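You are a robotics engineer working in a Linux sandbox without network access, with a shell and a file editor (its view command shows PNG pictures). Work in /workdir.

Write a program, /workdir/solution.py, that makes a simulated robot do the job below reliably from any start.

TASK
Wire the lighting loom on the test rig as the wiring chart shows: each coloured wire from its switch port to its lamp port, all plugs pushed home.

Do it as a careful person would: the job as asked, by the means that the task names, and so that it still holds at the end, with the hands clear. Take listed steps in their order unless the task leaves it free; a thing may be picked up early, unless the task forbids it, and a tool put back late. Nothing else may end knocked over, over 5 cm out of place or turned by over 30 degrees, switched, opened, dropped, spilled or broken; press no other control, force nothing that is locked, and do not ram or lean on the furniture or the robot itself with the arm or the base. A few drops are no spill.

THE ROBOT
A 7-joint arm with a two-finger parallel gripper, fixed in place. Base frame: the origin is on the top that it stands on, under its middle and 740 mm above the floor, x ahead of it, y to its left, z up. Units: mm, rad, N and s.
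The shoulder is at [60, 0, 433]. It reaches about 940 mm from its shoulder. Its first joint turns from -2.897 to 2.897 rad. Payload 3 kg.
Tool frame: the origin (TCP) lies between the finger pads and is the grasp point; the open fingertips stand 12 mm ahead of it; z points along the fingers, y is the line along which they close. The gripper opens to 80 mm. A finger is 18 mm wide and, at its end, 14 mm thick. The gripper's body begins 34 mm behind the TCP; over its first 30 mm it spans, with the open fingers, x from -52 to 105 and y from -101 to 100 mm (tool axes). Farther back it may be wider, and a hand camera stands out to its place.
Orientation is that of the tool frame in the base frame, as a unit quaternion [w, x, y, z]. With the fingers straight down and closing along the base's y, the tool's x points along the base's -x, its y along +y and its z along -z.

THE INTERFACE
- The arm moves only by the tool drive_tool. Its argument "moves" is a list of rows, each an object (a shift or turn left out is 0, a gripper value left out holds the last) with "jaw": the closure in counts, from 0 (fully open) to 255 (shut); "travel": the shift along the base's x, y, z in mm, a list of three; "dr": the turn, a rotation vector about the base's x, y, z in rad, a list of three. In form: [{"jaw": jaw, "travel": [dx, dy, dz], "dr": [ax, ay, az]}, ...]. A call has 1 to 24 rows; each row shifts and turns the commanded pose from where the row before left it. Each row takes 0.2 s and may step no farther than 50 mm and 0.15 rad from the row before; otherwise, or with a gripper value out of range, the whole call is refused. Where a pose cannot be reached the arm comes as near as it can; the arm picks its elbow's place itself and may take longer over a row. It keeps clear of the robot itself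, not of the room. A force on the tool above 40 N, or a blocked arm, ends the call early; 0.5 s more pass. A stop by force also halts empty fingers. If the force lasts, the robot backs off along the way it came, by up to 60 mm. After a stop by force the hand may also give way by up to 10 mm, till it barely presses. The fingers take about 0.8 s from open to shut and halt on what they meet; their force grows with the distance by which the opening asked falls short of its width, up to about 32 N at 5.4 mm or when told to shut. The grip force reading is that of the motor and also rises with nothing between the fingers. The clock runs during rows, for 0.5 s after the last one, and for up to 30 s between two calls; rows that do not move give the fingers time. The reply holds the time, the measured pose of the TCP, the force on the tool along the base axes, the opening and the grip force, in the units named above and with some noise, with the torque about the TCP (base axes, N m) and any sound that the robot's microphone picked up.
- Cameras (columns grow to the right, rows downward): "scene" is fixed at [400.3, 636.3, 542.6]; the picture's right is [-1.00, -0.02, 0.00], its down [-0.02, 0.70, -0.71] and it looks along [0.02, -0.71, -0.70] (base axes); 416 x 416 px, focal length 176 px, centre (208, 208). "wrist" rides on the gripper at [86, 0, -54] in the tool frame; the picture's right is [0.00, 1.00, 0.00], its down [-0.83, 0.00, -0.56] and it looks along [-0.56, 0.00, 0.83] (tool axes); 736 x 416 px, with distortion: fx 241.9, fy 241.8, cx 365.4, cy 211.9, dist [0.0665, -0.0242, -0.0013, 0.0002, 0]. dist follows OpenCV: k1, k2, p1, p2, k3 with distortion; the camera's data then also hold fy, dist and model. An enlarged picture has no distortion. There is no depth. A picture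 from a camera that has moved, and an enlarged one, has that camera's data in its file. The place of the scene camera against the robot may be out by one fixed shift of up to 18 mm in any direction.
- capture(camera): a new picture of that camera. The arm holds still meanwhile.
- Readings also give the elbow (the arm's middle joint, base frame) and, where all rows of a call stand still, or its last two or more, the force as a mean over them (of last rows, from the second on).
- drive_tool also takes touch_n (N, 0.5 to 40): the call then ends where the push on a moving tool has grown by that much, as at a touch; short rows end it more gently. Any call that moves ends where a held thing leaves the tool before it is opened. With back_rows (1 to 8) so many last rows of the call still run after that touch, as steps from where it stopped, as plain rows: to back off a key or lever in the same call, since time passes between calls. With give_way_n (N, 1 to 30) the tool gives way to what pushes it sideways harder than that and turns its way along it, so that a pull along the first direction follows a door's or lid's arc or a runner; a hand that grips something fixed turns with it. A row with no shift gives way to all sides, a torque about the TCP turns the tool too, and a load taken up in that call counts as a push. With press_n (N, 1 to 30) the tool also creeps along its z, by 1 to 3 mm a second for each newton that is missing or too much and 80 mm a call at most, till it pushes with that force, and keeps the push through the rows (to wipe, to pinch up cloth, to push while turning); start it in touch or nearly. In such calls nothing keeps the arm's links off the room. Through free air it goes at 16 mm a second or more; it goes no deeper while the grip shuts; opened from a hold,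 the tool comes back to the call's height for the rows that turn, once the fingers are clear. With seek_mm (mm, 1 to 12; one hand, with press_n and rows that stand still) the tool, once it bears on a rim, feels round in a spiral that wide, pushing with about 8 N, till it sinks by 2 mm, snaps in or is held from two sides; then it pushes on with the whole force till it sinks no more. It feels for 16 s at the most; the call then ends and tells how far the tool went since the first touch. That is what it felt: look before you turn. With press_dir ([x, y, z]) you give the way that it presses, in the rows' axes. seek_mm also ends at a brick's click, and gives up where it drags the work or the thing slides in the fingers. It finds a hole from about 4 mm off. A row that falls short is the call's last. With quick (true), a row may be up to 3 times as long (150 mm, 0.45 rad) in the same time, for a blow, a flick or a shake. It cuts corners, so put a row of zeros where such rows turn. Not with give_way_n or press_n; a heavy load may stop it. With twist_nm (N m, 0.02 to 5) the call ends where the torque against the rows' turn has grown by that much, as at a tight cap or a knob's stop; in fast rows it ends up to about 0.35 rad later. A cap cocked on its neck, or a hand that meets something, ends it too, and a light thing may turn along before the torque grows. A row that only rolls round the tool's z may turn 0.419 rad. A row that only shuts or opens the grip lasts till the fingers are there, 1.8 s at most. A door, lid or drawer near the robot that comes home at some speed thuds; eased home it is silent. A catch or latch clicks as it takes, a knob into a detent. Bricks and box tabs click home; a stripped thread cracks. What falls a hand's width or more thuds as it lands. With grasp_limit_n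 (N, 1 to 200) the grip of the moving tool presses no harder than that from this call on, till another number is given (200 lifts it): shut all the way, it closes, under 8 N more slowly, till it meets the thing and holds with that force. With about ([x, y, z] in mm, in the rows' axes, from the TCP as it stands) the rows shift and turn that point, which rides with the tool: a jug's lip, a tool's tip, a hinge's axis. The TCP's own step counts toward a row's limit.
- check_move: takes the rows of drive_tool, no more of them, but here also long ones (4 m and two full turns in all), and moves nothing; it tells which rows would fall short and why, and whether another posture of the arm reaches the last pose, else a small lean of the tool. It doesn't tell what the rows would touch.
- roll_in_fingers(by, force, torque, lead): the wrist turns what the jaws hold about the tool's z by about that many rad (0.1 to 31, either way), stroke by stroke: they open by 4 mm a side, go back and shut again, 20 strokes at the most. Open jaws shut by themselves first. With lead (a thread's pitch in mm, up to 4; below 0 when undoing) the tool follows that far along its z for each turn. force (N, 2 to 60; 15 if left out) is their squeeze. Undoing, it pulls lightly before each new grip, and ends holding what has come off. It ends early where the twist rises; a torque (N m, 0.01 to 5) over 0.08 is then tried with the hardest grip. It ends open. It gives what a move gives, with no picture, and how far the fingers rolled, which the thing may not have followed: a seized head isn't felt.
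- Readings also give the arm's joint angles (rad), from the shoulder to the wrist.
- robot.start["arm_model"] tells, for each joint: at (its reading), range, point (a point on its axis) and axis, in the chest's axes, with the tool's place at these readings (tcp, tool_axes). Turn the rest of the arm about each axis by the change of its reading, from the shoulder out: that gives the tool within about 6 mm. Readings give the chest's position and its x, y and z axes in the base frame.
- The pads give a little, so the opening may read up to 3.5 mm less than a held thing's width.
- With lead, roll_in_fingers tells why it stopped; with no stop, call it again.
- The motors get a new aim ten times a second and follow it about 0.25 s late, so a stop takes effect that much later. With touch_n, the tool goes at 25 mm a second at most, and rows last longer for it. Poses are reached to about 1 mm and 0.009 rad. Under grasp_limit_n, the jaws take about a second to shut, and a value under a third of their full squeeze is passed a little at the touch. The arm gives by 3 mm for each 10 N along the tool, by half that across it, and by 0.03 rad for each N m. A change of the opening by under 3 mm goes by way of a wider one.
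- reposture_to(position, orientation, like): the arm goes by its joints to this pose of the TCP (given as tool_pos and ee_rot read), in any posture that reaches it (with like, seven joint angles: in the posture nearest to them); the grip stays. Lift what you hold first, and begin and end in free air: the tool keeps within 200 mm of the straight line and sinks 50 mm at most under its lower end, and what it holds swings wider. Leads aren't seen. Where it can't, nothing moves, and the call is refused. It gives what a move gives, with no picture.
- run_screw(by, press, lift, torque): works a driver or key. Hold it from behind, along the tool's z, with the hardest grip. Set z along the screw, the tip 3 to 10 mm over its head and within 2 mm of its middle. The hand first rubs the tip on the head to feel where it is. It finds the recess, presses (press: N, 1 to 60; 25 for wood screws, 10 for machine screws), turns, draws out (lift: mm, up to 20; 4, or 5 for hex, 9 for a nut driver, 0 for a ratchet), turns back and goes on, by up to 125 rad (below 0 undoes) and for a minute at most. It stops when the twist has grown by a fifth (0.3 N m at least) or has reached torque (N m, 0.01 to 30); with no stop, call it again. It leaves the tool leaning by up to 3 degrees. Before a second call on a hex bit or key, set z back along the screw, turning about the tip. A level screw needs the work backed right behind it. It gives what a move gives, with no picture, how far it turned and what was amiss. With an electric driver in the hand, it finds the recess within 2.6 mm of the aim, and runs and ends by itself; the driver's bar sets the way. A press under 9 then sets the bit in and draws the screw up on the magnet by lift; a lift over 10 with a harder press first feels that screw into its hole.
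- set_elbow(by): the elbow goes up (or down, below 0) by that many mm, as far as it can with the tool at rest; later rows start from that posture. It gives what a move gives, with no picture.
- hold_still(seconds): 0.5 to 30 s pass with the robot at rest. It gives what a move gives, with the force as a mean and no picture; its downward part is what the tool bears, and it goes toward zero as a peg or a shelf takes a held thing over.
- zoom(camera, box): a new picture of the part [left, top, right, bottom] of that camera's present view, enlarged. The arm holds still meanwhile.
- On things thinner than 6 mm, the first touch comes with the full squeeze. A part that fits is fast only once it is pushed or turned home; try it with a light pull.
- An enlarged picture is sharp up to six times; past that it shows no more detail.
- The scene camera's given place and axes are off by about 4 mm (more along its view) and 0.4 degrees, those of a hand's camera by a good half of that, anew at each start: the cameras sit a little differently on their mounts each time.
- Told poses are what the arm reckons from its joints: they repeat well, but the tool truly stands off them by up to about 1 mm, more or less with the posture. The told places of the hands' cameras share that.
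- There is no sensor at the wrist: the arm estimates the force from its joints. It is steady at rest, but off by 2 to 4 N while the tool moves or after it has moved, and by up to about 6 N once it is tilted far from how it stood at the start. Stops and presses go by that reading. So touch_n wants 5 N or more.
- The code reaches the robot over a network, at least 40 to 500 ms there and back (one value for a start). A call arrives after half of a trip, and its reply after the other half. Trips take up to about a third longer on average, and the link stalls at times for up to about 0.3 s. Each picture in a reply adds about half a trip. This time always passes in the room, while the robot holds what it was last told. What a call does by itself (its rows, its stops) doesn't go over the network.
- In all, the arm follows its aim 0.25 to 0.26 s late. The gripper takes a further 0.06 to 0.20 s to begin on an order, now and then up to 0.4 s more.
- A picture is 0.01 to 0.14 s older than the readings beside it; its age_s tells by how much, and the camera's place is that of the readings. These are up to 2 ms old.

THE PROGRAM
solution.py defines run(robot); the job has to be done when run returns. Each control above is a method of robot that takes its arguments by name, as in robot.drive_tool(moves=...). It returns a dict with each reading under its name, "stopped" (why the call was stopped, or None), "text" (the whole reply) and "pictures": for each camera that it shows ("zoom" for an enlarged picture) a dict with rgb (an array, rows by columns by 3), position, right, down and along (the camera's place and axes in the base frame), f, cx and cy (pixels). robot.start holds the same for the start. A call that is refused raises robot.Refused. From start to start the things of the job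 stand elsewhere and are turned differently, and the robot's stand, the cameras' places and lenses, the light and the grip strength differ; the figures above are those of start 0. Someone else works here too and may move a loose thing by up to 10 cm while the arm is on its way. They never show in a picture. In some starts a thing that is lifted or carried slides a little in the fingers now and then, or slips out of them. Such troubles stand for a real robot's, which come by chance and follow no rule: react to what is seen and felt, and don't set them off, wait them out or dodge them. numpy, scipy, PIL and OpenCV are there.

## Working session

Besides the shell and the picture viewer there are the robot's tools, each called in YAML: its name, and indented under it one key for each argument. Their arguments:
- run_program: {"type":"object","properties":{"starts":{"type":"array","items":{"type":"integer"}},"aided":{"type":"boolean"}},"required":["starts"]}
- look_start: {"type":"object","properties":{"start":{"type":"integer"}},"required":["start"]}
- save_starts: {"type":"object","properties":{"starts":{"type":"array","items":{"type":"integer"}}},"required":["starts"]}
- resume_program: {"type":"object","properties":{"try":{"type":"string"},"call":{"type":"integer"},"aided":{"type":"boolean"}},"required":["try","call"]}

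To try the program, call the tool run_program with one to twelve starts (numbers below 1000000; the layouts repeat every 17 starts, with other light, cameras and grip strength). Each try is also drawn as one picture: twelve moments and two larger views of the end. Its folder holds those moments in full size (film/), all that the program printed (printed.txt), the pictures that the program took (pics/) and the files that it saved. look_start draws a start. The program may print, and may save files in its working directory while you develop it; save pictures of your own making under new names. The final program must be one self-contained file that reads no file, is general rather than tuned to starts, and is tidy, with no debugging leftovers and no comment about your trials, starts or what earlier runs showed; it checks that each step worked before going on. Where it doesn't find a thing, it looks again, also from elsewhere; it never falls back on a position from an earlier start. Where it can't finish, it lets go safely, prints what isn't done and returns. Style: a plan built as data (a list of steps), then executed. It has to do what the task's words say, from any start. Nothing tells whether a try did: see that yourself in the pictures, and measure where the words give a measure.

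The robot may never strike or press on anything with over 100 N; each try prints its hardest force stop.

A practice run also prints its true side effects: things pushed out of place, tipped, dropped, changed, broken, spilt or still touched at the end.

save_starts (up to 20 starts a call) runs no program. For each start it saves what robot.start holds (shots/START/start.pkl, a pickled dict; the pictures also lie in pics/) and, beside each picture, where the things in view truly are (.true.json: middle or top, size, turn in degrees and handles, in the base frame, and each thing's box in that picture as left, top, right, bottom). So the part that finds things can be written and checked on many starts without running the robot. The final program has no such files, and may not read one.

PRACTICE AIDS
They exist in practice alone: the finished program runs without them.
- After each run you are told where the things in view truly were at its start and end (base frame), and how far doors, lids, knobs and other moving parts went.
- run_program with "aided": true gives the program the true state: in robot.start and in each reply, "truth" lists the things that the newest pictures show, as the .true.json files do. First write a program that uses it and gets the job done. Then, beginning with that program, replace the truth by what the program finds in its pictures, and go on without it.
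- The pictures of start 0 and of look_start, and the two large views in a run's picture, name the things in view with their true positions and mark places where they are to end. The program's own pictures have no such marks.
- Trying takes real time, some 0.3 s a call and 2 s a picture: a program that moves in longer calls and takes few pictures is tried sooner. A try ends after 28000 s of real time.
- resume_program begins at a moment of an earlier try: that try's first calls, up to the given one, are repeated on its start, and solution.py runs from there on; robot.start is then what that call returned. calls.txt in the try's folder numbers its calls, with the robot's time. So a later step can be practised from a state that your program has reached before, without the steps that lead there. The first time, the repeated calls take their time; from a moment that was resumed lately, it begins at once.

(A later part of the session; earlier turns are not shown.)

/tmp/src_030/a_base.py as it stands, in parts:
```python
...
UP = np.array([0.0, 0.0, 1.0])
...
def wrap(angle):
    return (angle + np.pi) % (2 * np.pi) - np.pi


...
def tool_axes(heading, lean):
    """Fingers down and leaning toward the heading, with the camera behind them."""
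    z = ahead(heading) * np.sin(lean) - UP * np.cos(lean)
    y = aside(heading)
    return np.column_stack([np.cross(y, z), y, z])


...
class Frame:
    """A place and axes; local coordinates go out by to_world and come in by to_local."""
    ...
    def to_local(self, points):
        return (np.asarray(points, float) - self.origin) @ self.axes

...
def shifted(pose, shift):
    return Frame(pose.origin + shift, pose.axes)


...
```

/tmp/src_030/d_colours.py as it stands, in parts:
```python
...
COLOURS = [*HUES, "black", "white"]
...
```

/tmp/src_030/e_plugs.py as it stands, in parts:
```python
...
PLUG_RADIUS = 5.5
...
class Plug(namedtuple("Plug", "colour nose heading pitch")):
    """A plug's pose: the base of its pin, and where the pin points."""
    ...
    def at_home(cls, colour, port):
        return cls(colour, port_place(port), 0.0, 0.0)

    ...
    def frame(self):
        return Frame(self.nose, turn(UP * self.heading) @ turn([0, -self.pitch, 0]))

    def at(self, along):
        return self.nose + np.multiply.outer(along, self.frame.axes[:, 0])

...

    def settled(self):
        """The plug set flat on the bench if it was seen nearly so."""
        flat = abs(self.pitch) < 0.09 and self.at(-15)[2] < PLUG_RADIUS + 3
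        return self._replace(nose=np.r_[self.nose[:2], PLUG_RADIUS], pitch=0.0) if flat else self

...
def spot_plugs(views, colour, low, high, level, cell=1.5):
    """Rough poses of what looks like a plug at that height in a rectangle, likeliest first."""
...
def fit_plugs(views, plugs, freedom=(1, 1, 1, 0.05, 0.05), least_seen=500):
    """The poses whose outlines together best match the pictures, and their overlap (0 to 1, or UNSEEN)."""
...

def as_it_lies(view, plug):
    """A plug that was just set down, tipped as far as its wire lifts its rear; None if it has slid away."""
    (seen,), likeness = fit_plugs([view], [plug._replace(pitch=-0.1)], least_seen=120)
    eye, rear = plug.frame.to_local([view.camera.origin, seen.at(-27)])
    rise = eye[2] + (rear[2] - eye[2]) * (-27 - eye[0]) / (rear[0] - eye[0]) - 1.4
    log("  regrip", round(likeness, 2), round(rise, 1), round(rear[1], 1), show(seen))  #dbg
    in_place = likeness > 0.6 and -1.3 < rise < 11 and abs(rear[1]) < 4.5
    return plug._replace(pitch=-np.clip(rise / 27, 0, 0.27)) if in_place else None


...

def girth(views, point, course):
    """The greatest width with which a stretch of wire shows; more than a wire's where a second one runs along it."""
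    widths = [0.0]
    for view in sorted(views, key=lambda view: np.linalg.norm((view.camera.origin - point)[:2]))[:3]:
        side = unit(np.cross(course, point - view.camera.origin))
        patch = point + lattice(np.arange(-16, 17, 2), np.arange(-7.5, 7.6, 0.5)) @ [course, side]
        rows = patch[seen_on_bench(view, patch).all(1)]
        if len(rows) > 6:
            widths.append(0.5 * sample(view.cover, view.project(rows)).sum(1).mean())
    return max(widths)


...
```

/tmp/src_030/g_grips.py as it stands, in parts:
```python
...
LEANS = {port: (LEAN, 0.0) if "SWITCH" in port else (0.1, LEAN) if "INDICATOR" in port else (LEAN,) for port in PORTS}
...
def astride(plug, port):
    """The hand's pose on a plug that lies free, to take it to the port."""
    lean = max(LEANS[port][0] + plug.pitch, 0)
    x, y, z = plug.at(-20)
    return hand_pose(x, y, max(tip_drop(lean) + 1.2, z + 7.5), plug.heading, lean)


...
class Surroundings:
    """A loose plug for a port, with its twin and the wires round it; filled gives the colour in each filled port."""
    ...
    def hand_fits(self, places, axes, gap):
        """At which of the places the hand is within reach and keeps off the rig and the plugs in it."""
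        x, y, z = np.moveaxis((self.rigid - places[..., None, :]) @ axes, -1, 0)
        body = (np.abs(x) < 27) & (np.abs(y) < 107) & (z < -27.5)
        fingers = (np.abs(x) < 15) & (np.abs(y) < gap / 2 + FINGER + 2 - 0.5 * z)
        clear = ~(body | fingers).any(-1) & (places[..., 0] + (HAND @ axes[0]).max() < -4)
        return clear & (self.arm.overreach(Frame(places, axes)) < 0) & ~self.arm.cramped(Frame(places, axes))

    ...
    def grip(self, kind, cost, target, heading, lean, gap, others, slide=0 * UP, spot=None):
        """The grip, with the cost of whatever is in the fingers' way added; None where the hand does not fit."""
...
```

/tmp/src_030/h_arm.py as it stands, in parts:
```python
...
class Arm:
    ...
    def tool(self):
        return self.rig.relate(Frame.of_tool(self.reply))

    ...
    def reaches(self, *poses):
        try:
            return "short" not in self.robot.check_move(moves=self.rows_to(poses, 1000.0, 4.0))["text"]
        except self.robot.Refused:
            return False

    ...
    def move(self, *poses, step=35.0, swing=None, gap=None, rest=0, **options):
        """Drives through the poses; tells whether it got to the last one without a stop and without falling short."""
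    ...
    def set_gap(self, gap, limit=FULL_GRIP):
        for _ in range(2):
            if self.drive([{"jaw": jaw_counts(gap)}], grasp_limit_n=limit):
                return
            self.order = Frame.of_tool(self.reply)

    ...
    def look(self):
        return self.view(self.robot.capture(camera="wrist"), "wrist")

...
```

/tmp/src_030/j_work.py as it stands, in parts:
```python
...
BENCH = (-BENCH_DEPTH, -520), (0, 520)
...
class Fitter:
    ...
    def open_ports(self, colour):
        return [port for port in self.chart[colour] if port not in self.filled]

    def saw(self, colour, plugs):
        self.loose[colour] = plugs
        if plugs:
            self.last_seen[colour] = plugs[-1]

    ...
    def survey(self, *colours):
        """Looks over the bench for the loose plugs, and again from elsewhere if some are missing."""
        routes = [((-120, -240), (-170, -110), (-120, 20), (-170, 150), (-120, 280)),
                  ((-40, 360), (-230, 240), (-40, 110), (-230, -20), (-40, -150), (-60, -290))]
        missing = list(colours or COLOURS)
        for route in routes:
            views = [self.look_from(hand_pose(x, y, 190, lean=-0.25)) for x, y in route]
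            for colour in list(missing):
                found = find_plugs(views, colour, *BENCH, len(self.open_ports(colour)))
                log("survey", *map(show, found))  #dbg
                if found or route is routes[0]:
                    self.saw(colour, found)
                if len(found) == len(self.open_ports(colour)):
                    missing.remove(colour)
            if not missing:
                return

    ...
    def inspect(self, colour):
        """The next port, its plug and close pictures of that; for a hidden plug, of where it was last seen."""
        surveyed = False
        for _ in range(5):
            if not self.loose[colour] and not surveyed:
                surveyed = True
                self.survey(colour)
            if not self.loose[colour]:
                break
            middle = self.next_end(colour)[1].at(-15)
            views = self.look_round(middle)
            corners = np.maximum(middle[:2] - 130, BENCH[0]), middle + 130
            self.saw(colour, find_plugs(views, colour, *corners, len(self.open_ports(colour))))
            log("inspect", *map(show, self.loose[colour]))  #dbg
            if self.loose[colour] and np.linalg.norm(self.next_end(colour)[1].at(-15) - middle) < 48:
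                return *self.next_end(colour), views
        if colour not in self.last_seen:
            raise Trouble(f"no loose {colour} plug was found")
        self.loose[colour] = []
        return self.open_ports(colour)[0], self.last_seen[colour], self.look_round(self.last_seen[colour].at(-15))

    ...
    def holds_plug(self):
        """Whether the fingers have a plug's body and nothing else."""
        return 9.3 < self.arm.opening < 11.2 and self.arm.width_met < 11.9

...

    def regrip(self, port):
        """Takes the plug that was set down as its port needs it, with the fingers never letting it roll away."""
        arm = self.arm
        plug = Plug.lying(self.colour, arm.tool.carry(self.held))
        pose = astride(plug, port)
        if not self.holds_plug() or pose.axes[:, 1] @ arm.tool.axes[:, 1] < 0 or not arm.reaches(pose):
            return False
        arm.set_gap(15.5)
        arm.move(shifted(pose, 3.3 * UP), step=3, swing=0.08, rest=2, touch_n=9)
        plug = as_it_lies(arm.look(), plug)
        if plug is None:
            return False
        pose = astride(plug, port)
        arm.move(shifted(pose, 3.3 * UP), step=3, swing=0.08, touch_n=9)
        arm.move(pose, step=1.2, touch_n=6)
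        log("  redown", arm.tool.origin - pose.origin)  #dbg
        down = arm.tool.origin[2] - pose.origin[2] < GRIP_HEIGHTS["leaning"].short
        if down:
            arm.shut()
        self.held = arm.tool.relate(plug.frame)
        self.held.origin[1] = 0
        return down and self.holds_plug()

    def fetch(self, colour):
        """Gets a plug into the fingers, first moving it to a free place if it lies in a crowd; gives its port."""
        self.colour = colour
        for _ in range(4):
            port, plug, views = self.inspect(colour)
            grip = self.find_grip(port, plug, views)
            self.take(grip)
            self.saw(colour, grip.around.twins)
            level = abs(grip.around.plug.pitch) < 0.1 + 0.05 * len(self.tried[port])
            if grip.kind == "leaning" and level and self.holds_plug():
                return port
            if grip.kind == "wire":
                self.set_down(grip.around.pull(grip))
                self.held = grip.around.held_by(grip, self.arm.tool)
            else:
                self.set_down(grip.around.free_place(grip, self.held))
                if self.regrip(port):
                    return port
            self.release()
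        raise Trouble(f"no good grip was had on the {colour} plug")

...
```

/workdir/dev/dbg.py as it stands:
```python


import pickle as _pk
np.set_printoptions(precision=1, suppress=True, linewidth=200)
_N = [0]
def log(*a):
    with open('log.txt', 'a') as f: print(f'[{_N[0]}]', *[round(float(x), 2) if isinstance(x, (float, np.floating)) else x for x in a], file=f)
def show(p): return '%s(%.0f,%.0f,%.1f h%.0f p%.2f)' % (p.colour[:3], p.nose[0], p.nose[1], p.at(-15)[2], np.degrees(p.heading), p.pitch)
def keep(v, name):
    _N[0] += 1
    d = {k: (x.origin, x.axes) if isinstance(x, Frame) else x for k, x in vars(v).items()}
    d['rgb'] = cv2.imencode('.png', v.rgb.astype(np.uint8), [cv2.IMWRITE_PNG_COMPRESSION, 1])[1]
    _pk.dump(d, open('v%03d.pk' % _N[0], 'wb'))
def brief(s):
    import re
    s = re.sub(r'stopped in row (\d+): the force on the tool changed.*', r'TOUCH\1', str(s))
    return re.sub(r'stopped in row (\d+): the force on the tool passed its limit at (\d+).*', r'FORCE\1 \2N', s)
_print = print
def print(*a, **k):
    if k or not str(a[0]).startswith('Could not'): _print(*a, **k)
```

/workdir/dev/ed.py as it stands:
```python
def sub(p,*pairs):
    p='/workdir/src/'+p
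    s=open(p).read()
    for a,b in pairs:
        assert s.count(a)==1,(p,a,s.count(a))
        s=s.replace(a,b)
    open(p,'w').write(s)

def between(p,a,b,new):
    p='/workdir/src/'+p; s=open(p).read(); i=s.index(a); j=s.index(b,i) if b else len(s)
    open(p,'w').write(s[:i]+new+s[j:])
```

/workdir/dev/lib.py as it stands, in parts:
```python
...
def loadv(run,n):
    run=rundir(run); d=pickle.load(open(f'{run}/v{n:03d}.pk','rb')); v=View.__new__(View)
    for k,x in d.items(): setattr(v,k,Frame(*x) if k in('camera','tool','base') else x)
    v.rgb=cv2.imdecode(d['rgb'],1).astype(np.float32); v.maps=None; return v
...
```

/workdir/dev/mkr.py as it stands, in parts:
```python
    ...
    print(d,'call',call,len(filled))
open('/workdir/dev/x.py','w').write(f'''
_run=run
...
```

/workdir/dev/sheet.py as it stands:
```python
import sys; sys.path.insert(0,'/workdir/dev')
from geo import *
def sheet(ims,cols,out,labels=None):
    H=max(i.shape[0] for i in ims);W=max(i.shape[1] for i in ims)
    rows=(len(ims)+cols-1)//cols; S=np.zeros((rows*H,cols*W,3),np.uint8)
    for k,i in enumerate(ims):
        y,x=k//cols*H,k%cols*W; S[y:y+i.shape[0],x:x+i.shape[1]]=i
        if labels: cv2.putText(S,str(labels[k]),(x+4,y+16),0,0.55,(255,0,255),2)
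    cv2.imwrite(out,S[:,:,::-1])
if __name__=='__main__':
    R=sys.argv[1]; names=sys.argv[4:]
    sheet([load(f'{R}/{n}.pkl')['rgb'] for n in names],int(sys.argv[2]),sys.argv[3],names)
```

View /tmp/a.png

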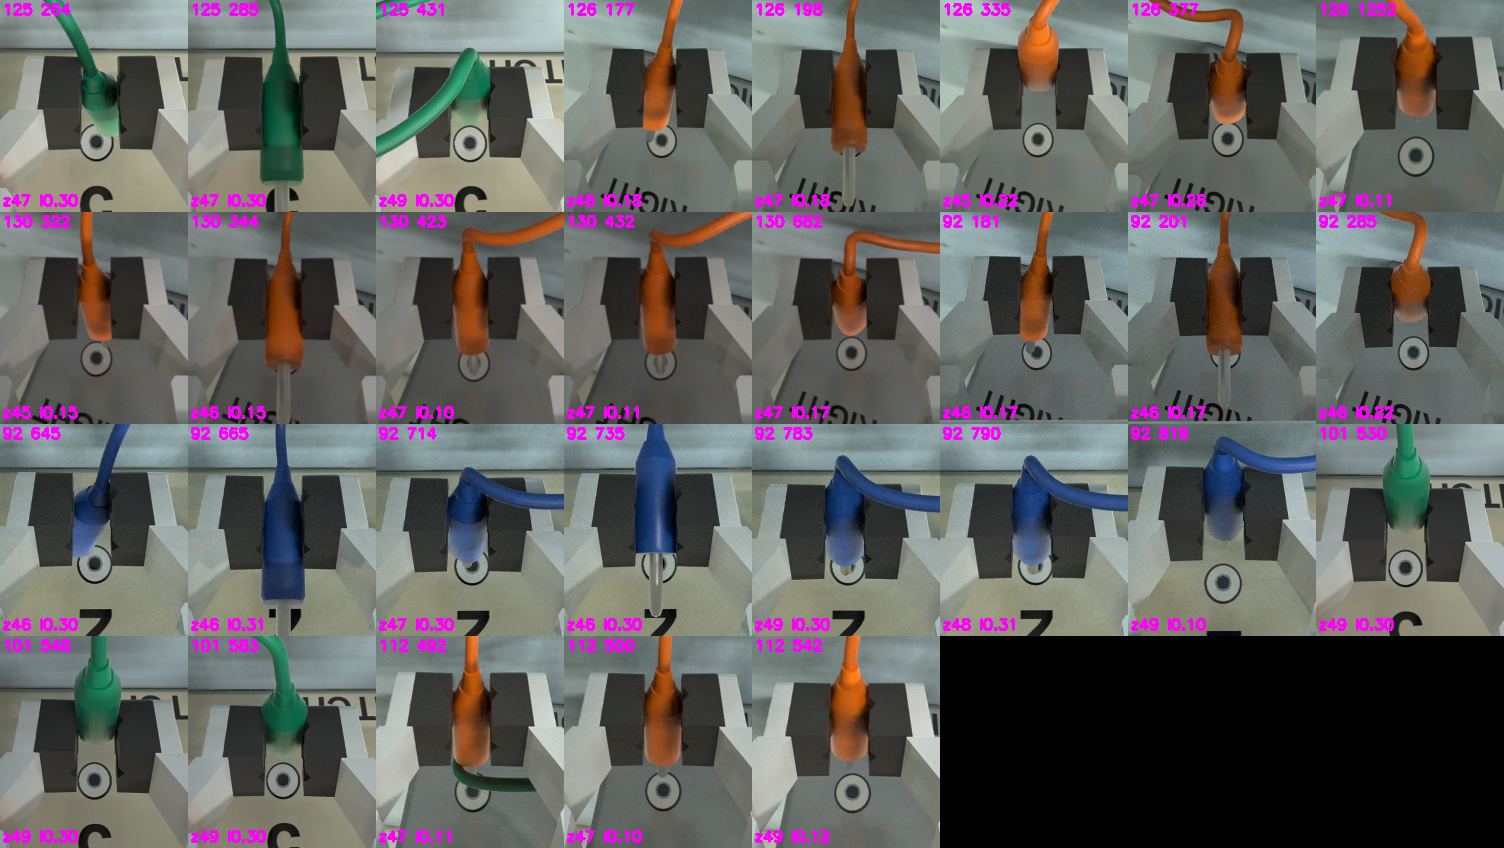

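```bash
cd /workdir; python3 - <<'E'
import glob,re
rows=[]
for f in sorted(glob.glob('runs/02[789]_*/log.txt')):
    L=open(f).read().split('\n')
    for i,l in enumerate(L):
        if ' regrip ' in l:
            g=[x for x in L[:i] if '] grip' in x][-1]; m=re.search(r'grip (\w+) cost \S+ \[\s*(\S+).*skew (\S+) lean (\S+)',g)
            nxt=next((x for x in L[i+1:] if re.search('no snap|pushed|LAID|TROUBLE',x)),'')
            p=l.split(); sh=[x for x in L[:i] if '  shut' in x][-1].split()[2]
            rows.append((float(p[3]),f[6:8]+':'+f.split('start')[1].split('/')[0],p[0],p[2],p[4],p[5][:3],m[1][0],m[2],m[3],m[4],sh,re.sub(r'\] \[.*',']',nxt.split('] ',1)[1].strip())[:40]))
for r in sorted(rows): print(*r)
E
```

```text
-7.6 27:93 [95] 0.91 5.9 gre s -10. 0.00 0.00 10.2 LAID gre(-160,-157,5.5 h0 p0.00) [-170.9
-4.5 28:99 [51] 0.9 0.2 bla u -10. 0.15 0.00 10.2 LAID bla(-77,170,5.5 h1 p0.00) [-88.7 16
-4.3 28:91 [68] 0.94 -3.0 yel u -8.8 0.70 0.00 10.2 LAID yel(-102,-19,5.5 h0 p0.00) [-113.6 
-2.8 27:93 [79] 0.9 0.9 gre u -10. 0.00 0.00 10.6 LAID gre(-183,-33,5.5 h-0 p0.00) [-194.4
-2.5 27:89 [99] 0.92 -2.9 ora u -18. 0.00 -0.50 10.4 LAID ora(-95,-186,5.5 h0 p0.00) [-115.6 
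-2.3 27:89 [107] 0.91 -3.1 ora s -2. 0.00 0.00 10.3 LAID ora(-75,-135,5.5 h-0 p0.00) [ -79.9
-1.5 29:123 [131] 0.95 -2.0 ora u -18. 0.00 -0.50 10.5 LAID ora(-94,-185,5.5 h-1 p0.00) [-114.3
-1.2 27:90 [97] 0.91 0.2 bla s -18. 0.00 0.00 10.1 pushed True [ 1.5 -1.2 -0.4]
-1.2 28:94 [95] 0.93 3.4 ora u -1.1 0.45 0.00 10.6 pushed True [-0.4 -0.9 -0.4]
-1.1 27:93 [87] 0.88 2.6 gre s -18. 0.00 0.00 10.2 LAID gre(-181,-56,5.5 h-0 p0.00) [-201.7
-0.8 27:100 [120] 0.91 -1.0 ora u -18. 0.00 -0.50 10.2 pushed True [ 0.4 -0.1 -0.3]
-0.8 28:112 [29] 0.86 -0.7 blu s -18. 0.00 0.00 10.1 pushed True [ 0.1  0.6 -0.2]
-0.7 27:90 [110] 0.89 3.0 bla s -18. 0.45 0.00 10.1 pushed True [-3.8 -1.1 -0. ]
-0.6 27:95 [56] 0.88 0.3 red u -10. 0.00 0.00 10.3 pushed True [ 0.3 -0.6  0.3]
-0.5 27:97 [51] 0.85 -2.6 bla s -10. 0.00 0.00 10.1 pushed True [-3.5  1.8  0.3]
-0.5 29:121 [86] 0.88 0.3 yel s -18. 0.00 0.00 10.0 pushed True [0.5 0.5 0.1]
-0.3 27:86 [41] 0.9 -0.9 ora s -18. 0.00 0.00 10.6 pushed True [-0.9  0.2 -0.1]
-0.3 28:101 [114] 0.89 -1.5 gre u 18. 0.00 0.00 10.4 no snap [ 4.7 -0.3  0. ]
0.1 28:98 [87] 0.92 -2.1 ora u -10. 0.00 0.00 10.3 no snap [2.  1.1 0.3]
0.2 27:89 [52] 0.92 -0.2 blu s -18. 0.00 0.00 10.3 pushed True [-0.1  1.1  0. ]
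0.2 28:99 [76] 0.88 -2.2 red s -18. 0.00 0.00 9.9 pushed True [-0.7  0.6  0.3]
0.2 29:123 [83] 0.87 -1.5 red s -18. 0.15 0.00 10.2 pushed True [-2.3  0.6 -0.1]
0.3 27:89 [81] 0.92 -1.1 gre u -2. 0.00 0.00 10.4 pushed True [-0.3  1.3  0.3]
0.3 28:112 [57] 0.89 -0.3 red u -2. 0.00 0.00 10.3 pushed True [-1.1  0.6  0.2]
0.3 28:98 [32] 0.89 -0.6 blu s -18. 0.00 0.00 10.3 pushed True [ 0.   1.7 -0. ]
0.4 27:89 [72] 0.88 -3.2 red s -18. 0.00 0.00 10.3 pushed True [-2.3  1.1  0. ]
0.5 28:94 [69] 0.88 1.9 gre s -2. 0.15 0.00 10.4 pushed True [ 0.1 -0.5 -0.1]
0.6 28:92 [142] 0.85 -2.2 blu u -15.8 0.15 0.00 10.8 no snap [-12.6   0.   -4.2]
0.6 28:92 [30] 0.88 -1.6 ora u -18. 0.00 -0.50 10.4 pushed True [-1.   0.8 -0.1]
0.6 28:99 [71] 0.88 -1.6 red s -18. 0.00 0.00 9.9 LAID red(-137,-100,5.5 h-0 p0.00) [-157.
1.0 27:93 [39] 0.89 0.0 gre s -10. 0.00 0.00 10.2 LAID gre(-73,-53,5.5 h0 p0.00) [-89.5 -5
1.4 29:122 [97] 0.87 -0.7 red s -18. 0.00 0.00 10.1 pushed True [-3.8  0.7  0.2]
1.5 28:85 [84] 0.9 0.6 ora s -18. 0.00 0.00 10.0 pushed True [-1.9 -0.2 -0.9]
1.6 27:90 [41] 0.89 0.0 red s -18. 0.00 0.00 10.1 pushed True [-4.7 -1.1  0.3]
1.6 28:88 [74] 0.93 0.2 gre u -10. 0.00 0.00 10.4 pushed True [-2.9 -1.2 -1.1]
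1.6 29:123 [68] 0.62 -0.5 blu s -17. 0.15 0.00 10.5 LAID blu(-174,196,5.5 h3 p0.00) [-194.1 
1.7 27:95 [128] 0.88 -1.6 whi u 26. 0.00 0.00 10.3 LAID whi(-92,156,5.5 h0 p0.00) [-111.8  
1.7 28:99 [82] 0.88 -0.9 red u -18. 0.00 0.00 10.2 pushed True [-4.9  0.8 -0.2]
2.0 27:89 [61] 0.74 -1.8 blu s -17. 0.00 0.00 10.3 pushed True [-5.6  1.6  0.6]
2.1 28:92 [112] 0.83 -1.3 bla u -10. 0.00 0.00 10.4 pushed True [-0.8  1.1  0.1]
2.1 28:92 [135] 0.93 -2.6 blu l -18.1 0.70 0.36 10.4 no snap [-11.5  -0.3  -6.1]
2.3 28:112 [93] 0.89 -2.0 ora u -18. 0.15 0.00 10.3 no snap [-9.1 -0.8 -4.1]
2.5 29:120 [66] 0.95 2.7 ora s -18. 0.00 0.00 10.1 pushed True [-2.3  0.2  0.6]
3.9 28:92 [128] 0.95 -2.1 blu s -18. 0.00 0.00 10.1 no snap [-23.4   5.   -3.8]
3.9 28:98 [94] 0.88 -2.9 ora u -18. 0.15 0.00 10.3 pushed True [-2.3  0.7 -0.5]
4.6 28:92 [36] 0.95 1.3 ora u -18. 0.15 -0.50 10.4 no snap [ 2.8 -0.9 -1. ]
4.8 27:100 [106] 0.92 -0.4 blu s -18. 0.00 0.00 9.9 pushed True [-7.  -0.  -0.2]
4.8 27:93 [110] 0.94 -0.9 yel l -18.8 0.70 0.05 10.2 no snap [-11.8  -0.3  -3.5]
4.8 27:93 [124] 0.91 2.7 yel l -19.5 0.00 0.00 10.2 pushed True [ 0.1 -0.9 -0. ]
6.9 28:96 [57] 0.92 -6.2 ora u -10. 0.45 -0.50 10.4 LAID ora(-81,-240,5.5 h-0 p0.00) [ -94.7
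9.6 27:95 [169] 0.85 -0.3 bla l -24.1 0.00 0.00 10.5 pushed True [-5.  -0.3 -2. ]
```

```bash
cd /workdir; cat > /tmp/e.py <<'E'
import sys; sys.path.insert(0,'/workdir/dev')
from ed import *
sub('e_plugs.py',
('''    def settled(self):''','''    def end_for_end(self):
        return Plug(self.colour, self.at(-30), wrap(self.heading + np.pi), -self.pitch)

    def settled(self):'''))
between('e_plugs.py','def as_it_lies(','def girth(','''def as_it_lies(views, plug):
    """A plug that was just set down, as far as its wire has since slid and tipped it; None if that is too far."""
    normals, offsets = [], []
    for view in views:
        (seen,), likeness = fit_plugs([view], [plug._replace(pitch=-0.1)], least_seen=120)
        eye, rear = plug.frame.to_local([view.camera.origin, seen.at(-27)])
        log("  sight", likeness, eye, rear)  #dbg
        if likeness < 0.6 or abs(rear[1]) > 4.5:
            return None
        normals.append(np.cross(rear - eye, [0, 1, 0]))
        offsets.append(normals[-1] @ (rear + [27, 0, 0]))
    slide, rise = np.linalg.solve(np.array(normals)[:, ::2], offsets)
    log("  regrip", round(likeness, 2), round(rise, 1), round(slide, 1), show(seen))  #dbg
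    if abs(slide) > 14 or not -2 < rise < 11:
        return None
    return plug._replace(nose=plug.at(slide), pitch=-np.clip((rise - 1) / 27, 0, 0.27))


def find_plugs(views, colour, low, high, plugged):
    """The loose plugs of a wire within a rectangle, likeliest first; plugged lists the ports that it is in."""
    found = []
    for level in (PLUG_RADIUS, 15, 25, 35):
        guesses = spot_plugs(views, colour, low, high, level)
        fits = [fit_plugs(views, [guess]) for guess in guesses]
        fits += [fit_plugs(views, [plug.end_for_end()]) for (plug,), overlap in fits if 0.5 < overlap < 0.82]
        if len(guesses) > 1 and np.linalg.norm(guesses[0].at(-15) - guesses[1].at(-15)) < 20 and fits[0][1] < 0.8:
            fits.append(fit_plugs(views, guesses[:2]))
        for plugs, overlap in sorted(fits, key=lambda fit: -fit[1]):
            for plug in plugs:
                middle = plug.at(-16)
                new = all(np.linalg.norm((middle - other.at(-16))[:2]) > 8 for other in found)
                in_port = any(np.linalg.norm(middle - Plug.at_home(colour, port).at(-22)) < 20 for port in plugged)
                if overlap > 0.62 and 1.5 < middle[2] < 60 and new and not in_port:
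                    found.append(plug)
        if len(found) + len(plugged) >= 2:
            break
    return found[:2 - len(plugged)]


''')
sub('j_work.py',
('''    def saw(self, colour, plugs):''','''    def plugged(self, colour):
        return [port for port in self.chart[colour] if port in self.filled]

    def saw(self, colour, plugs):'''),
('find_plugs(views, colour, *BENCH, len(self.open_ports(colour)))','find_plugs(views, colour, *BENCH, self.plugged(colour))'),
('find_plugs(views, colour, *corners, len(self.open_ports(colour)))','find_plugs(views, colour, *corners, self.plugged(colour))'),
('''    def regrip(self, port):''','''    def regrip(self, port, around):'''),
('''                if self.regrip(port):''','''                if self.regrip(port, grip.around):'''),
('''        pose = astride(plug, port)
        if not self.holds_plug() or pose.axes[:, 1] @ arm.tool.axes[:, 1] < 0 or not arm.reaches(pose):
            return False
        arm.set_gap(15.5)
        arm.move(shifted(pose, 3.3 * UP), step=3, swing=0.08, rest=2, touch_n=9)
        plug = as_it_lies(arm.look(), plug)
''','''        pose = astride(plug, port)
        steep = Frame(pose.origin + UP, tool_axes(plug.heading, LEANS[port][0] - 0.45))
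        if not self.holds_plug() or pose.axes[:, 1] @ arm.tool.axes[:, 1] < 0:
            return False
        if not around.hand_fits(steep.origin, steep.axes, 16) or not arm.reaches(steep, pose):
            return False
        arm.set_gap(15.5)
        views = []
        for lookout in (steep, pose):
            arm.move(shifted(lookout, 3.3 * UP), step=3, swing=0.08, rest=2, touch_n=9)
            views.append(arm.look())
        tru(arm, plug)  #dbg
        plug = as_it_lies(views, plug)
'''))
E
python3 /tmp/e.py; sed -n '/^def find_plugs/,/^def girth/p' src/e_plugs.py | tail -8; cat >> dev/dbg.py <<'E'
def tru(arm, plug):
    _pk.dump(tuple(plug), open('p%03d.pk' % _N[0], 'wb'))
    if 'truth' in arm.robot.start:
        T = [t for t in arm.robot.capture(camera='wrist')['truth'] if plug.colour + ' bullet' in str(t.get('name'))]
        log('  TRUTH', [plug.frame.to_local(arm.rig.to_local(t['middle'])) for t in T])
E
ls shots/0/pics; head -c 900 shots/0/pics/*wrist*.true.json
cat > /tmp/force.py <<'E'

_old_pg = Surroundings.plug_grips
def _pg(self):
    for g in _old_pg(self):
        yield g and g._replace(cost=g.cost + (5 if g.kind == 'leaning' else -1))
Surroundings.plug_grips = _pg
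E
```

```text
                if overlap > 0.62 and 1.5 < middle[2] < 60 and new and not in_port:
                    found.append(plug)
        if len(found) + len(plugged) >= 2:
            break
    return found[:2 - len(plugged)]


def girth(views, point, course):
000_scene.json
000_scene.png
000_scene.true.json
000_wrist.json
000_wrist.png
000_wrist.true.json
{"time_s": 0.0, "things": [{"name": "blue wire", "centre": [653.0, 375.0, 2.0], "corners": [[579.0, 431.0, 2.0], [562.0, 405.0, 2.0], [739.0, 308.0, 6.0], [758.0, 345.0, 6.0]], "top_z": 6.0, "box": [334, 246, 383, 302]}, {"name": "blue bullet plug", "centre": [781.0, 334.0, 6.0], "size": [11.0, 11.0, 45.0], "yaw": -117.0, "tilt": 90, "foot_top_z": [0.0, 11.0], "box": [341, 302, 349, 312]}, {"name": "blue bullet plug", "centre": [762.0, 296.0, 6.0], "size": [11.0, 11.0, 45.0], "yaw": -117.0, "tilt": 90, "foot_top_z": [0.0, 11.0], "box": [328, 297, 335, 307]}, {"name": "black wire", "centre": [591.0, 307.0, 2.0], "corners": [[537.0, 382.0, 2.0], [514.0, 358.0, 2.0], [654.0, 217.0, 6.0], [683.0, 248.0, 6.0]], "top_z": 6.0, "box": [296, 230, 362, 284]}, {"name": "black bullet plug", "centre": [701.0, 230.0, 6.0], "size": [11.0, 11.0, 45.0], "yaw": -134.0, "tilt": 90, "foot_top_z": [0.0, 11.0
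```

```bash
cd /workdir; sed -i "s/t\['middle'\])) for t in T\])/t['centre'])).round(1).tolist() + [t.get('tilt')] for t in T if np.linalg.norm(plug.frame.to_local(arm.rig.to_local(t['centre']))) < 30])/" dev/dbg.py
sed -i "s/        T = \[t for t in arm.robot.capture(camera='wrist')\['truth'\] if/        T = arm.robot.capture(camera='wrist')['truth']; T = T['things'] if isinstance(T, dict) and 'things' in T else T\n        T = [t for t in T if isinstance(t, dict) and/" dev/dbg.py; tail -7 dev/dbg.py; nproc
cd dev; cat > t5.py <<'E'
import os; os.environ['OMP_NUM_THREADS']=os.environ['OPENBLAS_NUM_THREADS']='1'
from lib import *
import re, multiprocessing as mp
cv2.setNumThreads(1)
FULL={c[:3]:c for c in COLOURS}
def job(a):
    d,n,c,x,y,z,h,p=a; V=[loadv(d,n-k) for k in range(3)]
    q=Plug(FULL[c],np.array([x,y,z+15*np.sin(p)]),np.radians(h),p)
    (u,),lu=fit_plugs(V,[q]); (w,),lw=fit_plugs(V,[u.end_for_end()]); return d.split('/')[-1],n,show(u),round(lu,2),round(lw,2),round(np.linalg.norm(u.at(-16)-w.at(-16)),1)
J=[]
for d in sorted(glob.glob('/workdir/runs/02[89]_*')):
    for l in open(d+'/log.txt'):
        if '] inspect' in l:
            for m in re.finditer(r'(\w{3})\((\S+),(\S+),(\S+) h(\S+) p(\S+)\)',l): J.append((d,int(l[1:l.index(']')]),m[1],*map(float,m.groups()[1:])))
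with mp.Pool() as P: R=P.map(job,J)
print(len(R))
for c in FULL:
    A=np.array([r[3:] for r in R if r[2][:3]==c]); print(c,len(A),np.percentile(A[:,0],[5,50,95]),np.percentile(A[:,1],[50,95,100]),np.percentile(A[:,0]-A[:,1],[0,5,50]),A[:,2].max())
for r in R:
    if r[3]-r[4]<0.03: print(*r)
E
time python3 t5.py
```

```text
    if k or not str(a[0]).startswith('Could not'): _print(*a, **k)
def tru(arm, plug):
    _pk.dump(tuple(plug), open('p%03d.pk' % _N[0], 'wb'))
    if 'truth' in arm.robot.start:
        T = arm.robot.capture(camera='wrist')['truth']; T = T['things'] if isinstance(T, dict) and 'things' in T else T
        T = [t for t in T if isinstance(t, dict) and plug.colour + ' bullet' in str(t.get('name'))]
        log('  TRUTH', [plug.frame.to_local(arm.rig.to_local(t['centre'])).round(1).tolist() + [t.get('tilt')] for t in T if np.linalg.norm(plug.frame.to_local(arm.rig.to_local(t['centre']))) < 30])
2
401
red 46 [0.84 0.91 0.92] [0.71 0.73 0.81] [0.05 0.11 0.2 ] 1.5
ora 71 [0.7  0.91 0.92] [0.71 0.74 0.76] [0.01 0.08 0.19] 8.0
yel 56 [0.74 0.91 0.92] [0.71 0.73 0.78] [0.04 0.13 0.19] 5.2
gre 78 [0.79 0.89 0.91] [0.71 0.74 0.77] [0.01 0.13 0.18] 9.0
blu 55 [0.83 0.9  0.91] [0.72 0.75 0.76] [0.13 0.14 0.18] 3.9
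bla 49 [0.79 0.86 0.88] [0.71 0.73 0.76] [0.06 0.1  0.14] 15.1
whi 46 [0.84 0.87 0.89] [0.72 0.74 0.75] [0.11 0.12 0.15] 2.5
028_start92 56 gre(-60,-67,8.2 h-19 p0.10) 0.63 0.62 9.0
029_start120 41 ora(-188,-185,9.8 h6 p0.11) 0.64 0.63 0.9
real	1m29.915s
user	2m43.806s
sys	0m10.648s
```

```bash
cd /workdir; cat > /tmp/e.py <<'E'
import sys; sys.path.insert(0,'/workdir/dev')
from ed import *
sub('e_plugs.py',
('''        fits = [fit_plugs(views, [guess]) for guess in guesses]
        fits += [fit_plugs(views, [plug.end_for_end()]) for (plug,), overlap in fits if 0.5 < overlap < 0.82]
''','''        fits = [fit_either_way(views, guess) for guess in guesses]
'''),
('''def as_it_lies(''','''def fit_either_way(views, guess):
    """Fits a plug; if that leaves doubt, also end for end, since a shiny pin can pass for a wire."""
    (plug,), overlap = fit = fit_plugs(views, [guess])
    if 0.5 < overlap < 0.82:
        return max(fit, fit_plugs(views, [plug.end_for_end()]), key=lambda either: either[1])
    return fit


def as_it_lies('''))
E
python3 /tmp/e.py; ./build.sh /tmp/force.py
```

```text
1865 solution.py
```

run_program:
  starts: [92,112]
  aided: true

```text
start 92: the program ran to its end; ended at 1781 s after 1044 calls; force stops 0; side effects: none; picture: runs/031_start92/film.png
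truly, at the start (base frame, mm): blue wire middle [546.0, 438.0, 2.0]; blue bullet plug middle [653.0, 356.0, 6.0], turned -136.0 degrees; blue bullet plug middle [623.0, 327.0, 6.0], turned -136.0 degrees; black wire middle [468.0, 362.0, 2.0]; black bullet plug middle [564.0, 273.0, 6.0], turned -153.0 degrees; black bullet plug middle [530.0, 239.0, 6.0], turned -141.0 degrees; white wire middle [605.0, 304.0, 3.0]; white bullet plug middle [645.0, 179.0, 6.0], turned -168.0 degrees; white bullet plug middle [603.0, 171.0, 6.0], turned -168.0 degrees; yellow wire middle [512.0, 252.0, 2.0]; yellow bullet plug middle [572.0, 130.0, 6.0], turned -163.0 degrees; yellow bullet plug middle [531.0, 121.0, 6.0], turned -160.0 degrees; green wire middle [411.0, 193.0, 3.0]; green bullet plug middle [497.0, 86.0, 6.0], turned -147.0 degrees; green bullet plug middle [482.0, 87.0, 6.0], turned -145.0 degrees; red wire middle [391.0, 135.0, 3.0]
truly, at the end (base frame, mm): blue wire middle [636.0, 291.0, 20.0]; blue bullet plug middle [793.0, 275.0, 40.0], turned -135.0 degrees; blue bullet plug middle [652.0, 133.0, 40.0], turned -135.0 degrees; black wire middle [618.0, 284.0, 18.0]; black bullet plug middle [736.0, 218.0, 40.0], turned -135.0 degrees; black bullet plug middle [680.0, 162.0, 40.0], turned -135.0 degrees; white wire middle [595.0, 244.0, 19.0]; white bullet plug middle [765.0, 246.0, 40.0], turned -135.0 degrees; white bullet plug middle [595.0, 77.0, 40.0], turned -135.0 degrees; yellow wire middle [459.0, 105.0, 18.0]; yellow bullet plug middle [623.0, 105.0, 40.0], turned -135.0 degrees; yellow bullet plug middle [457.0, -61.0, 40.0], turned -135.0 degrees; green wire middle [395.0, 35.0, 19.0]; green bullet plug middle [567.0, 48.0, 40.0], turned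 -135.0 degrees; green bullet plug middle [379.0, -139.0, 40.0], turned -135.0 degrees; red wire middle [395.0, 46.0, 14.0]
All seven wires are plugged in as the chart shows.

start 112: the program ran to its end; ended at 1746 s after 1029 calls; force stops 0; side effects: none; picture: runs/031_start112/film.png
truly, at the start (base frame, mm): blue wire middle [588.0, 413.0, 3.0]; blue bullet plug middle [709.0, 351.0, 6.0], turned -127.0 degrees; blue bullet plug middle [683.0, 319.0, 6.0], turned -127.0 degrees; black wire middle [662.0, 377.0, 2.0]; black bullet plug middle [721.0, 256.0, 6.0], turned -162.0 degrees; black bullet plug middle [681.0, 243.0, 6.0], turned -162.0 degrees; white wire middle [453.0, 284.0, 2.0]; white bullet plug middle [568.0, 213.0, 6.0], turned -131.0 degrees; white bullet plug middle [540.0, 181.0, 6.0], turned -131.0 degrees; yellow wire middle [446.0, 180.0, 2.0]; yellow bullet plug middle [565.0, 117.0, 6.0], turned -127.0 degrees; yellow bullet plug middle [539.0, 83.0, 6.0], turned -127.0 degrees; green wire middle [368.0, 133.0, 2.0]; green bullet plug middle [488.0, 73.0, 6.0], turned -125.0 degrees; green bullet plug middle [465.0, 39.0, 6.0], turned -129.0 degrees; red wire middle [314.0, 127.0, 3.0]
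truly, at the end (base frame, mm): blue wire middle [637.0, 290.0, 18.0]; blue bullet plug middle [793.0, 275.0, 40.0], turned -135.0 degrees; blue bullet plug middle [652.0, 133.0, 40.0], turned -135.0 degrees; black wire middle [633.0, 293.0, 15.0]; black bullet plug middle [736.0, 218.0, 40.0], turned -135.0 degrees; black bullet plug middle [680.0, 161.0, 40.0], turned -135.0 degrees; white wire middle [596.0, 241.0, 20.0]; white bullet plug middle [765.0, 246.0, 40.0], turned -135.0 degrees; white bullet plug middle [595.0, 77.0, 40.0], turned -135.0 degrees; yellow wire middle [464.0, 108.0, 17.0]; yellow bullet plug middle [623.0, 105.0, 40.0], turned -135.0 degrees; yellow bullet plug middle [457.0, -61.0, 40.0], turned -136.0 degrees; green wire middle [400.0, 27.0, 16.0]; green bullet plug middle [567.0, 48.0, 40.0], turned -135.0 degrees; green bullet plug middle [379.0, -139.0, 40.0], turned -136.0 degrees; red wire middle [406.0, 55.0, 13.0]
All seven wires are plugged in as the chart shows.
```

```bash
cd /workdir; cat > dev/rg.py <<'E'
import glob,re,sys
for f in sorted(glob.glob('/workdir/runs/%03d_*/log.txt'%int(sys.argv[1]))):
    T=open(f).read()
    for blk in re.split(r'\n(?=\[\d+\] grip )',T)[1:]:
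        if 'sight' not in blk: continue
        m=re.search(r'grip (\w+) cost \S+ \[\s*(\S+).*skew (\S+) lean (\S+)',blk)
        tr=re.search(r'TRUTH (.*)',blk); ss=re.findall(r'\[(\d+)\]   sight (\S+) \[.*?\] \[\s*(.*?)\]',blk); rg=re.search(r'regrip \S+ (\S+) (\S+) (...)',blk)
        nx=re.search(r'(no snap|pushed \w+) \[.*?\]|LAID ...|TROUBLE.*',blk)
        print(f.split('start')[1].split('/')[0],ss[0][0],m[1][0],m[2],m[3],m[4],tr[1] if tr else '','|',*[(s[1]+':'+s[2].split()[1]) for s in ss],'| rise %s slide %s %s'%rg.groups() if rg else '|',nx[0] if nx else '')
E
python3 dev/rg.py 31
```

```text
112 25 u -18. 0.15 0.00 [[-3.8, -1.9, 0.5, 90]] | 0.85:0.5 0.89:0.1 | rise -2.7 slide 7.9 bla LAID bla
112 31 s -18. 0.00 0.00 [[-3.8, -2.4, 0.5, 90]] | 0.88:0.3 0.88:0.3 | rise -2.1 slide 6.1 bla LAID bla
112 42 s -18. 0.00 0.00 [[-7.6, 1.1, 0.5, 90]] | 0.89:-1. 0.84:-0.6 | rise 0.6 slide -0.5 blu pushed True [ 0.4  0.6 -0.4]
112 49 s -18. 0.00 0.00 [[-5.3, -1.3, 0.5, 90]] | 0.9:-0.4 0.85:-0.6 | rise 1.2 slide 1.6 blu pushed True [-0.2  0.5 -0.2]
112 56 u -18. 0.00 0.00 [[-6.8, 1.7, 0.5, 90]] | 0.87:-0.5 0.91:-0.4 | rise 1.3 slide 0.1 gre pushed True [-0.2  0.3  0. ]
112 76 u -2. 0.00 0.00 [[-6.3, 0.5, 0.5, 89]] | 0.91:-0.2 0.89:-0.4 | rise 1.5 slide 0.5 red pushed True [0.2 0.4 0.3]
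112 83 u -18. 0.30 0.00 [[-3.2, 1.0, 0.5, 90]] | 0.92:1.6 0.9:1.1 | rise 2.1 slide 1.7 red pushed True [-1.9  0.4 -0.7]
112 90 u -18. 0.00 0.00 [[-7.0, 0.6, 0.5, 90]] | 0.9:-1.1 0.89:-0.8 | rise -0.1 slide 1.8 yel pushed True [ 1.4  0.2 -0.2]
112 97 u -18. 0.15 0.00 [[-4.0, -0.8, 0.5, 90]] | 0.92:-1.4 0.9:-1.8 | rise 0.8 slide 2.4 yel pushed True [-0.4  0.2 -0.1]
112 104 u -18. 0.00 0.00 [[-6.5, 0.8, 0.5, 90]] | 0.91:-0.7 0.92:-0.7 | rise -0.7 slide 3.4 whi pushed True [2.4 0.4 0.2]
112 111 u -18. 0.00 0.00 [[0.6, 7.7, 0.5, 90]] | 0.89:0.8 0.89:2.7 | rise 3.1 slide 3.8 whi no snap [-7.2  1.  -4.4]
112 119 s -18. 0.00 0.00 [[-6.7, 0.4, 1.5, 85]] | 0.93:-1.1 0.9:-1.1 | rise 1.3 slide 3.8 whi no snap [ 1.   0.6 -0.9]
112 126 u -18. 0.00 0.00 [[-6.6, 0.2, 0.5, 90]] | 0.9:-0.6 0.88:-0.6 | rise 2.4 slide -0.9 ora pushed True [-1.3  0.3 -0.7]
112 151 s -18. 0.00 0.00 [[-3.3, 3.3, 0.5, 87]] | 0.95:-1.6 0.95:-2.6 | rise 6.2 slide -1.0 ora no snap [-6.2  0.1 -4.2]
112 198 u -1.3 0.00 0.00 [[-6.5, -0.0, 1.5, 94]] | 0.92:-0.2 0.87:0.4 | rise -0.1 slide 1.1 ora LAID ora
92 21 u -18. 0.00 0.00 [[-7.2, -1.1, 0.5, 89]] | 0.92:-2.6 0.89:-2.1 | rise 1.1 slide 1.8 red pushed True [0.9 0.5 0.2]
92 28 u -18. 0.45 0.00 [[2.3, -3.5, 2.5, 99]] | 0.96:2.1 0.93:1.9 | rise 3.8 slide 4.6 red LAID red
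92 39 u -18. 0.00 -0.50 [[-7.9, 2.2, 0.5, 88]] | 0.91:-1.6 0.9:-1. | rise 1.7 slide 0.9 ora pushed True [ 1.   0.7 -0.1]
92 46 u -18. 0.15 -0.50 [[-1.1, -4.5, 0.5, 90]] | 0.95:0.4 0.94:0.8 | rise 2.8 slide 5.9 ora no snap [-10.5  -1.9  -2.5]
92 78 u -18. 0.00 0.00 [[-2.1, 1.5, 0.5, 90]] | 0.87:1.6 0.89:0.9 | rise 4.0 slide 0.2 gre pushed True [-3.4  0.8 -0.1]
92 101 u -18. 0.15 0.00 [[-5.6, -3.6, 0.5, 90]] | 0.94:1.5 0.91:0.6 | rise 0.5 slide 4.4 yel LAID yel
92 107 s -18. 0.00 0.00 [[-6.4, -3.7, 0.5, 90]] | 0.95:1.7 0.93:1.6 | rise 0.8 slide 3.3 yel LAID yel
92 118 u -18. 0.00 0.00 [[-6.9, -1.1, 0.5, 90]] | 0.91:-1.7 0.91:-1.1 | rise 0.5 slide 2.6 yel pushed True [0.7 0.3 0.2]
92 130 u -18. 0.15 0.00 [[-6.0, -3.2, 0.5, 90]] | 0.93:2.4 0.86:2.1 | rise 1.7 slide 1.6 whi LAID whi
92 136 s -18. 0.00 0.00 [[-4.4, -3.0, 0.5, 90]] | 0.92:2.9 0.87:2.6 | rise 3.7 slide -0.5 whi LAID whi
92 150 u -10. 0.00 0.00 [[-8.5, -0.0, 0.5, 90]] | 0.84:-1.7 0.87:-0.8 | rise 3.2 slide 0.1 bla no snap [-2.4  0.7 -0.5]
92 157 u -18. 0.00 0.00 [[-1.4, -6.4, 0.5, 90]] | 0.87:1.4 0.93:0.6 | rise 2.2 slide 3.0 bla LAID bla
92 163 s -18. 0.00 0.00 [[3.0, -8.8, 1.5, 96]] | 0.87:2.7 0.9:-0.8 | rise 3.6 slide 3.7 bla no snap [-10.5   0.3   0.2]
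92 187 u -18. 0.00 0.00 [[-7.7, 0.6, 0.5, 90]] | 0.89:-0.3 0.85:0. | rise 1.0 slide 0.8 blu pushed True [ 0.7  0.7 -0.9]
92 194 s -18. 0.00 0.00 [[2.7, -7.4, 0.5, 90]] | 0.93:-1.3 0.94:-3.2 | rise 5.0 slide 2.7 blu LAID blu
92 200 u -18. 0.00 0.00 [[0.1, -6.4, 0.5, 90]] | 0.94:0.2 0.94:-1.9 | rise 3.9 slide 1.9 blu LAID blu
92 206 s -18. 0.00 0.00 [[1.4, -5.1, 0.5, 90]] | 0.94:-0.9 0.96:-2.1 | rise 3.9 slide 4.7 blu LAID blu
92 212 u -18. 0.00 0.00 [[-0.6, -4.0, 0.5, 90]] | 0.94:-1.1 0.95:-2.4 | rise 2.5 slide 4.6 blu LAID blu
```

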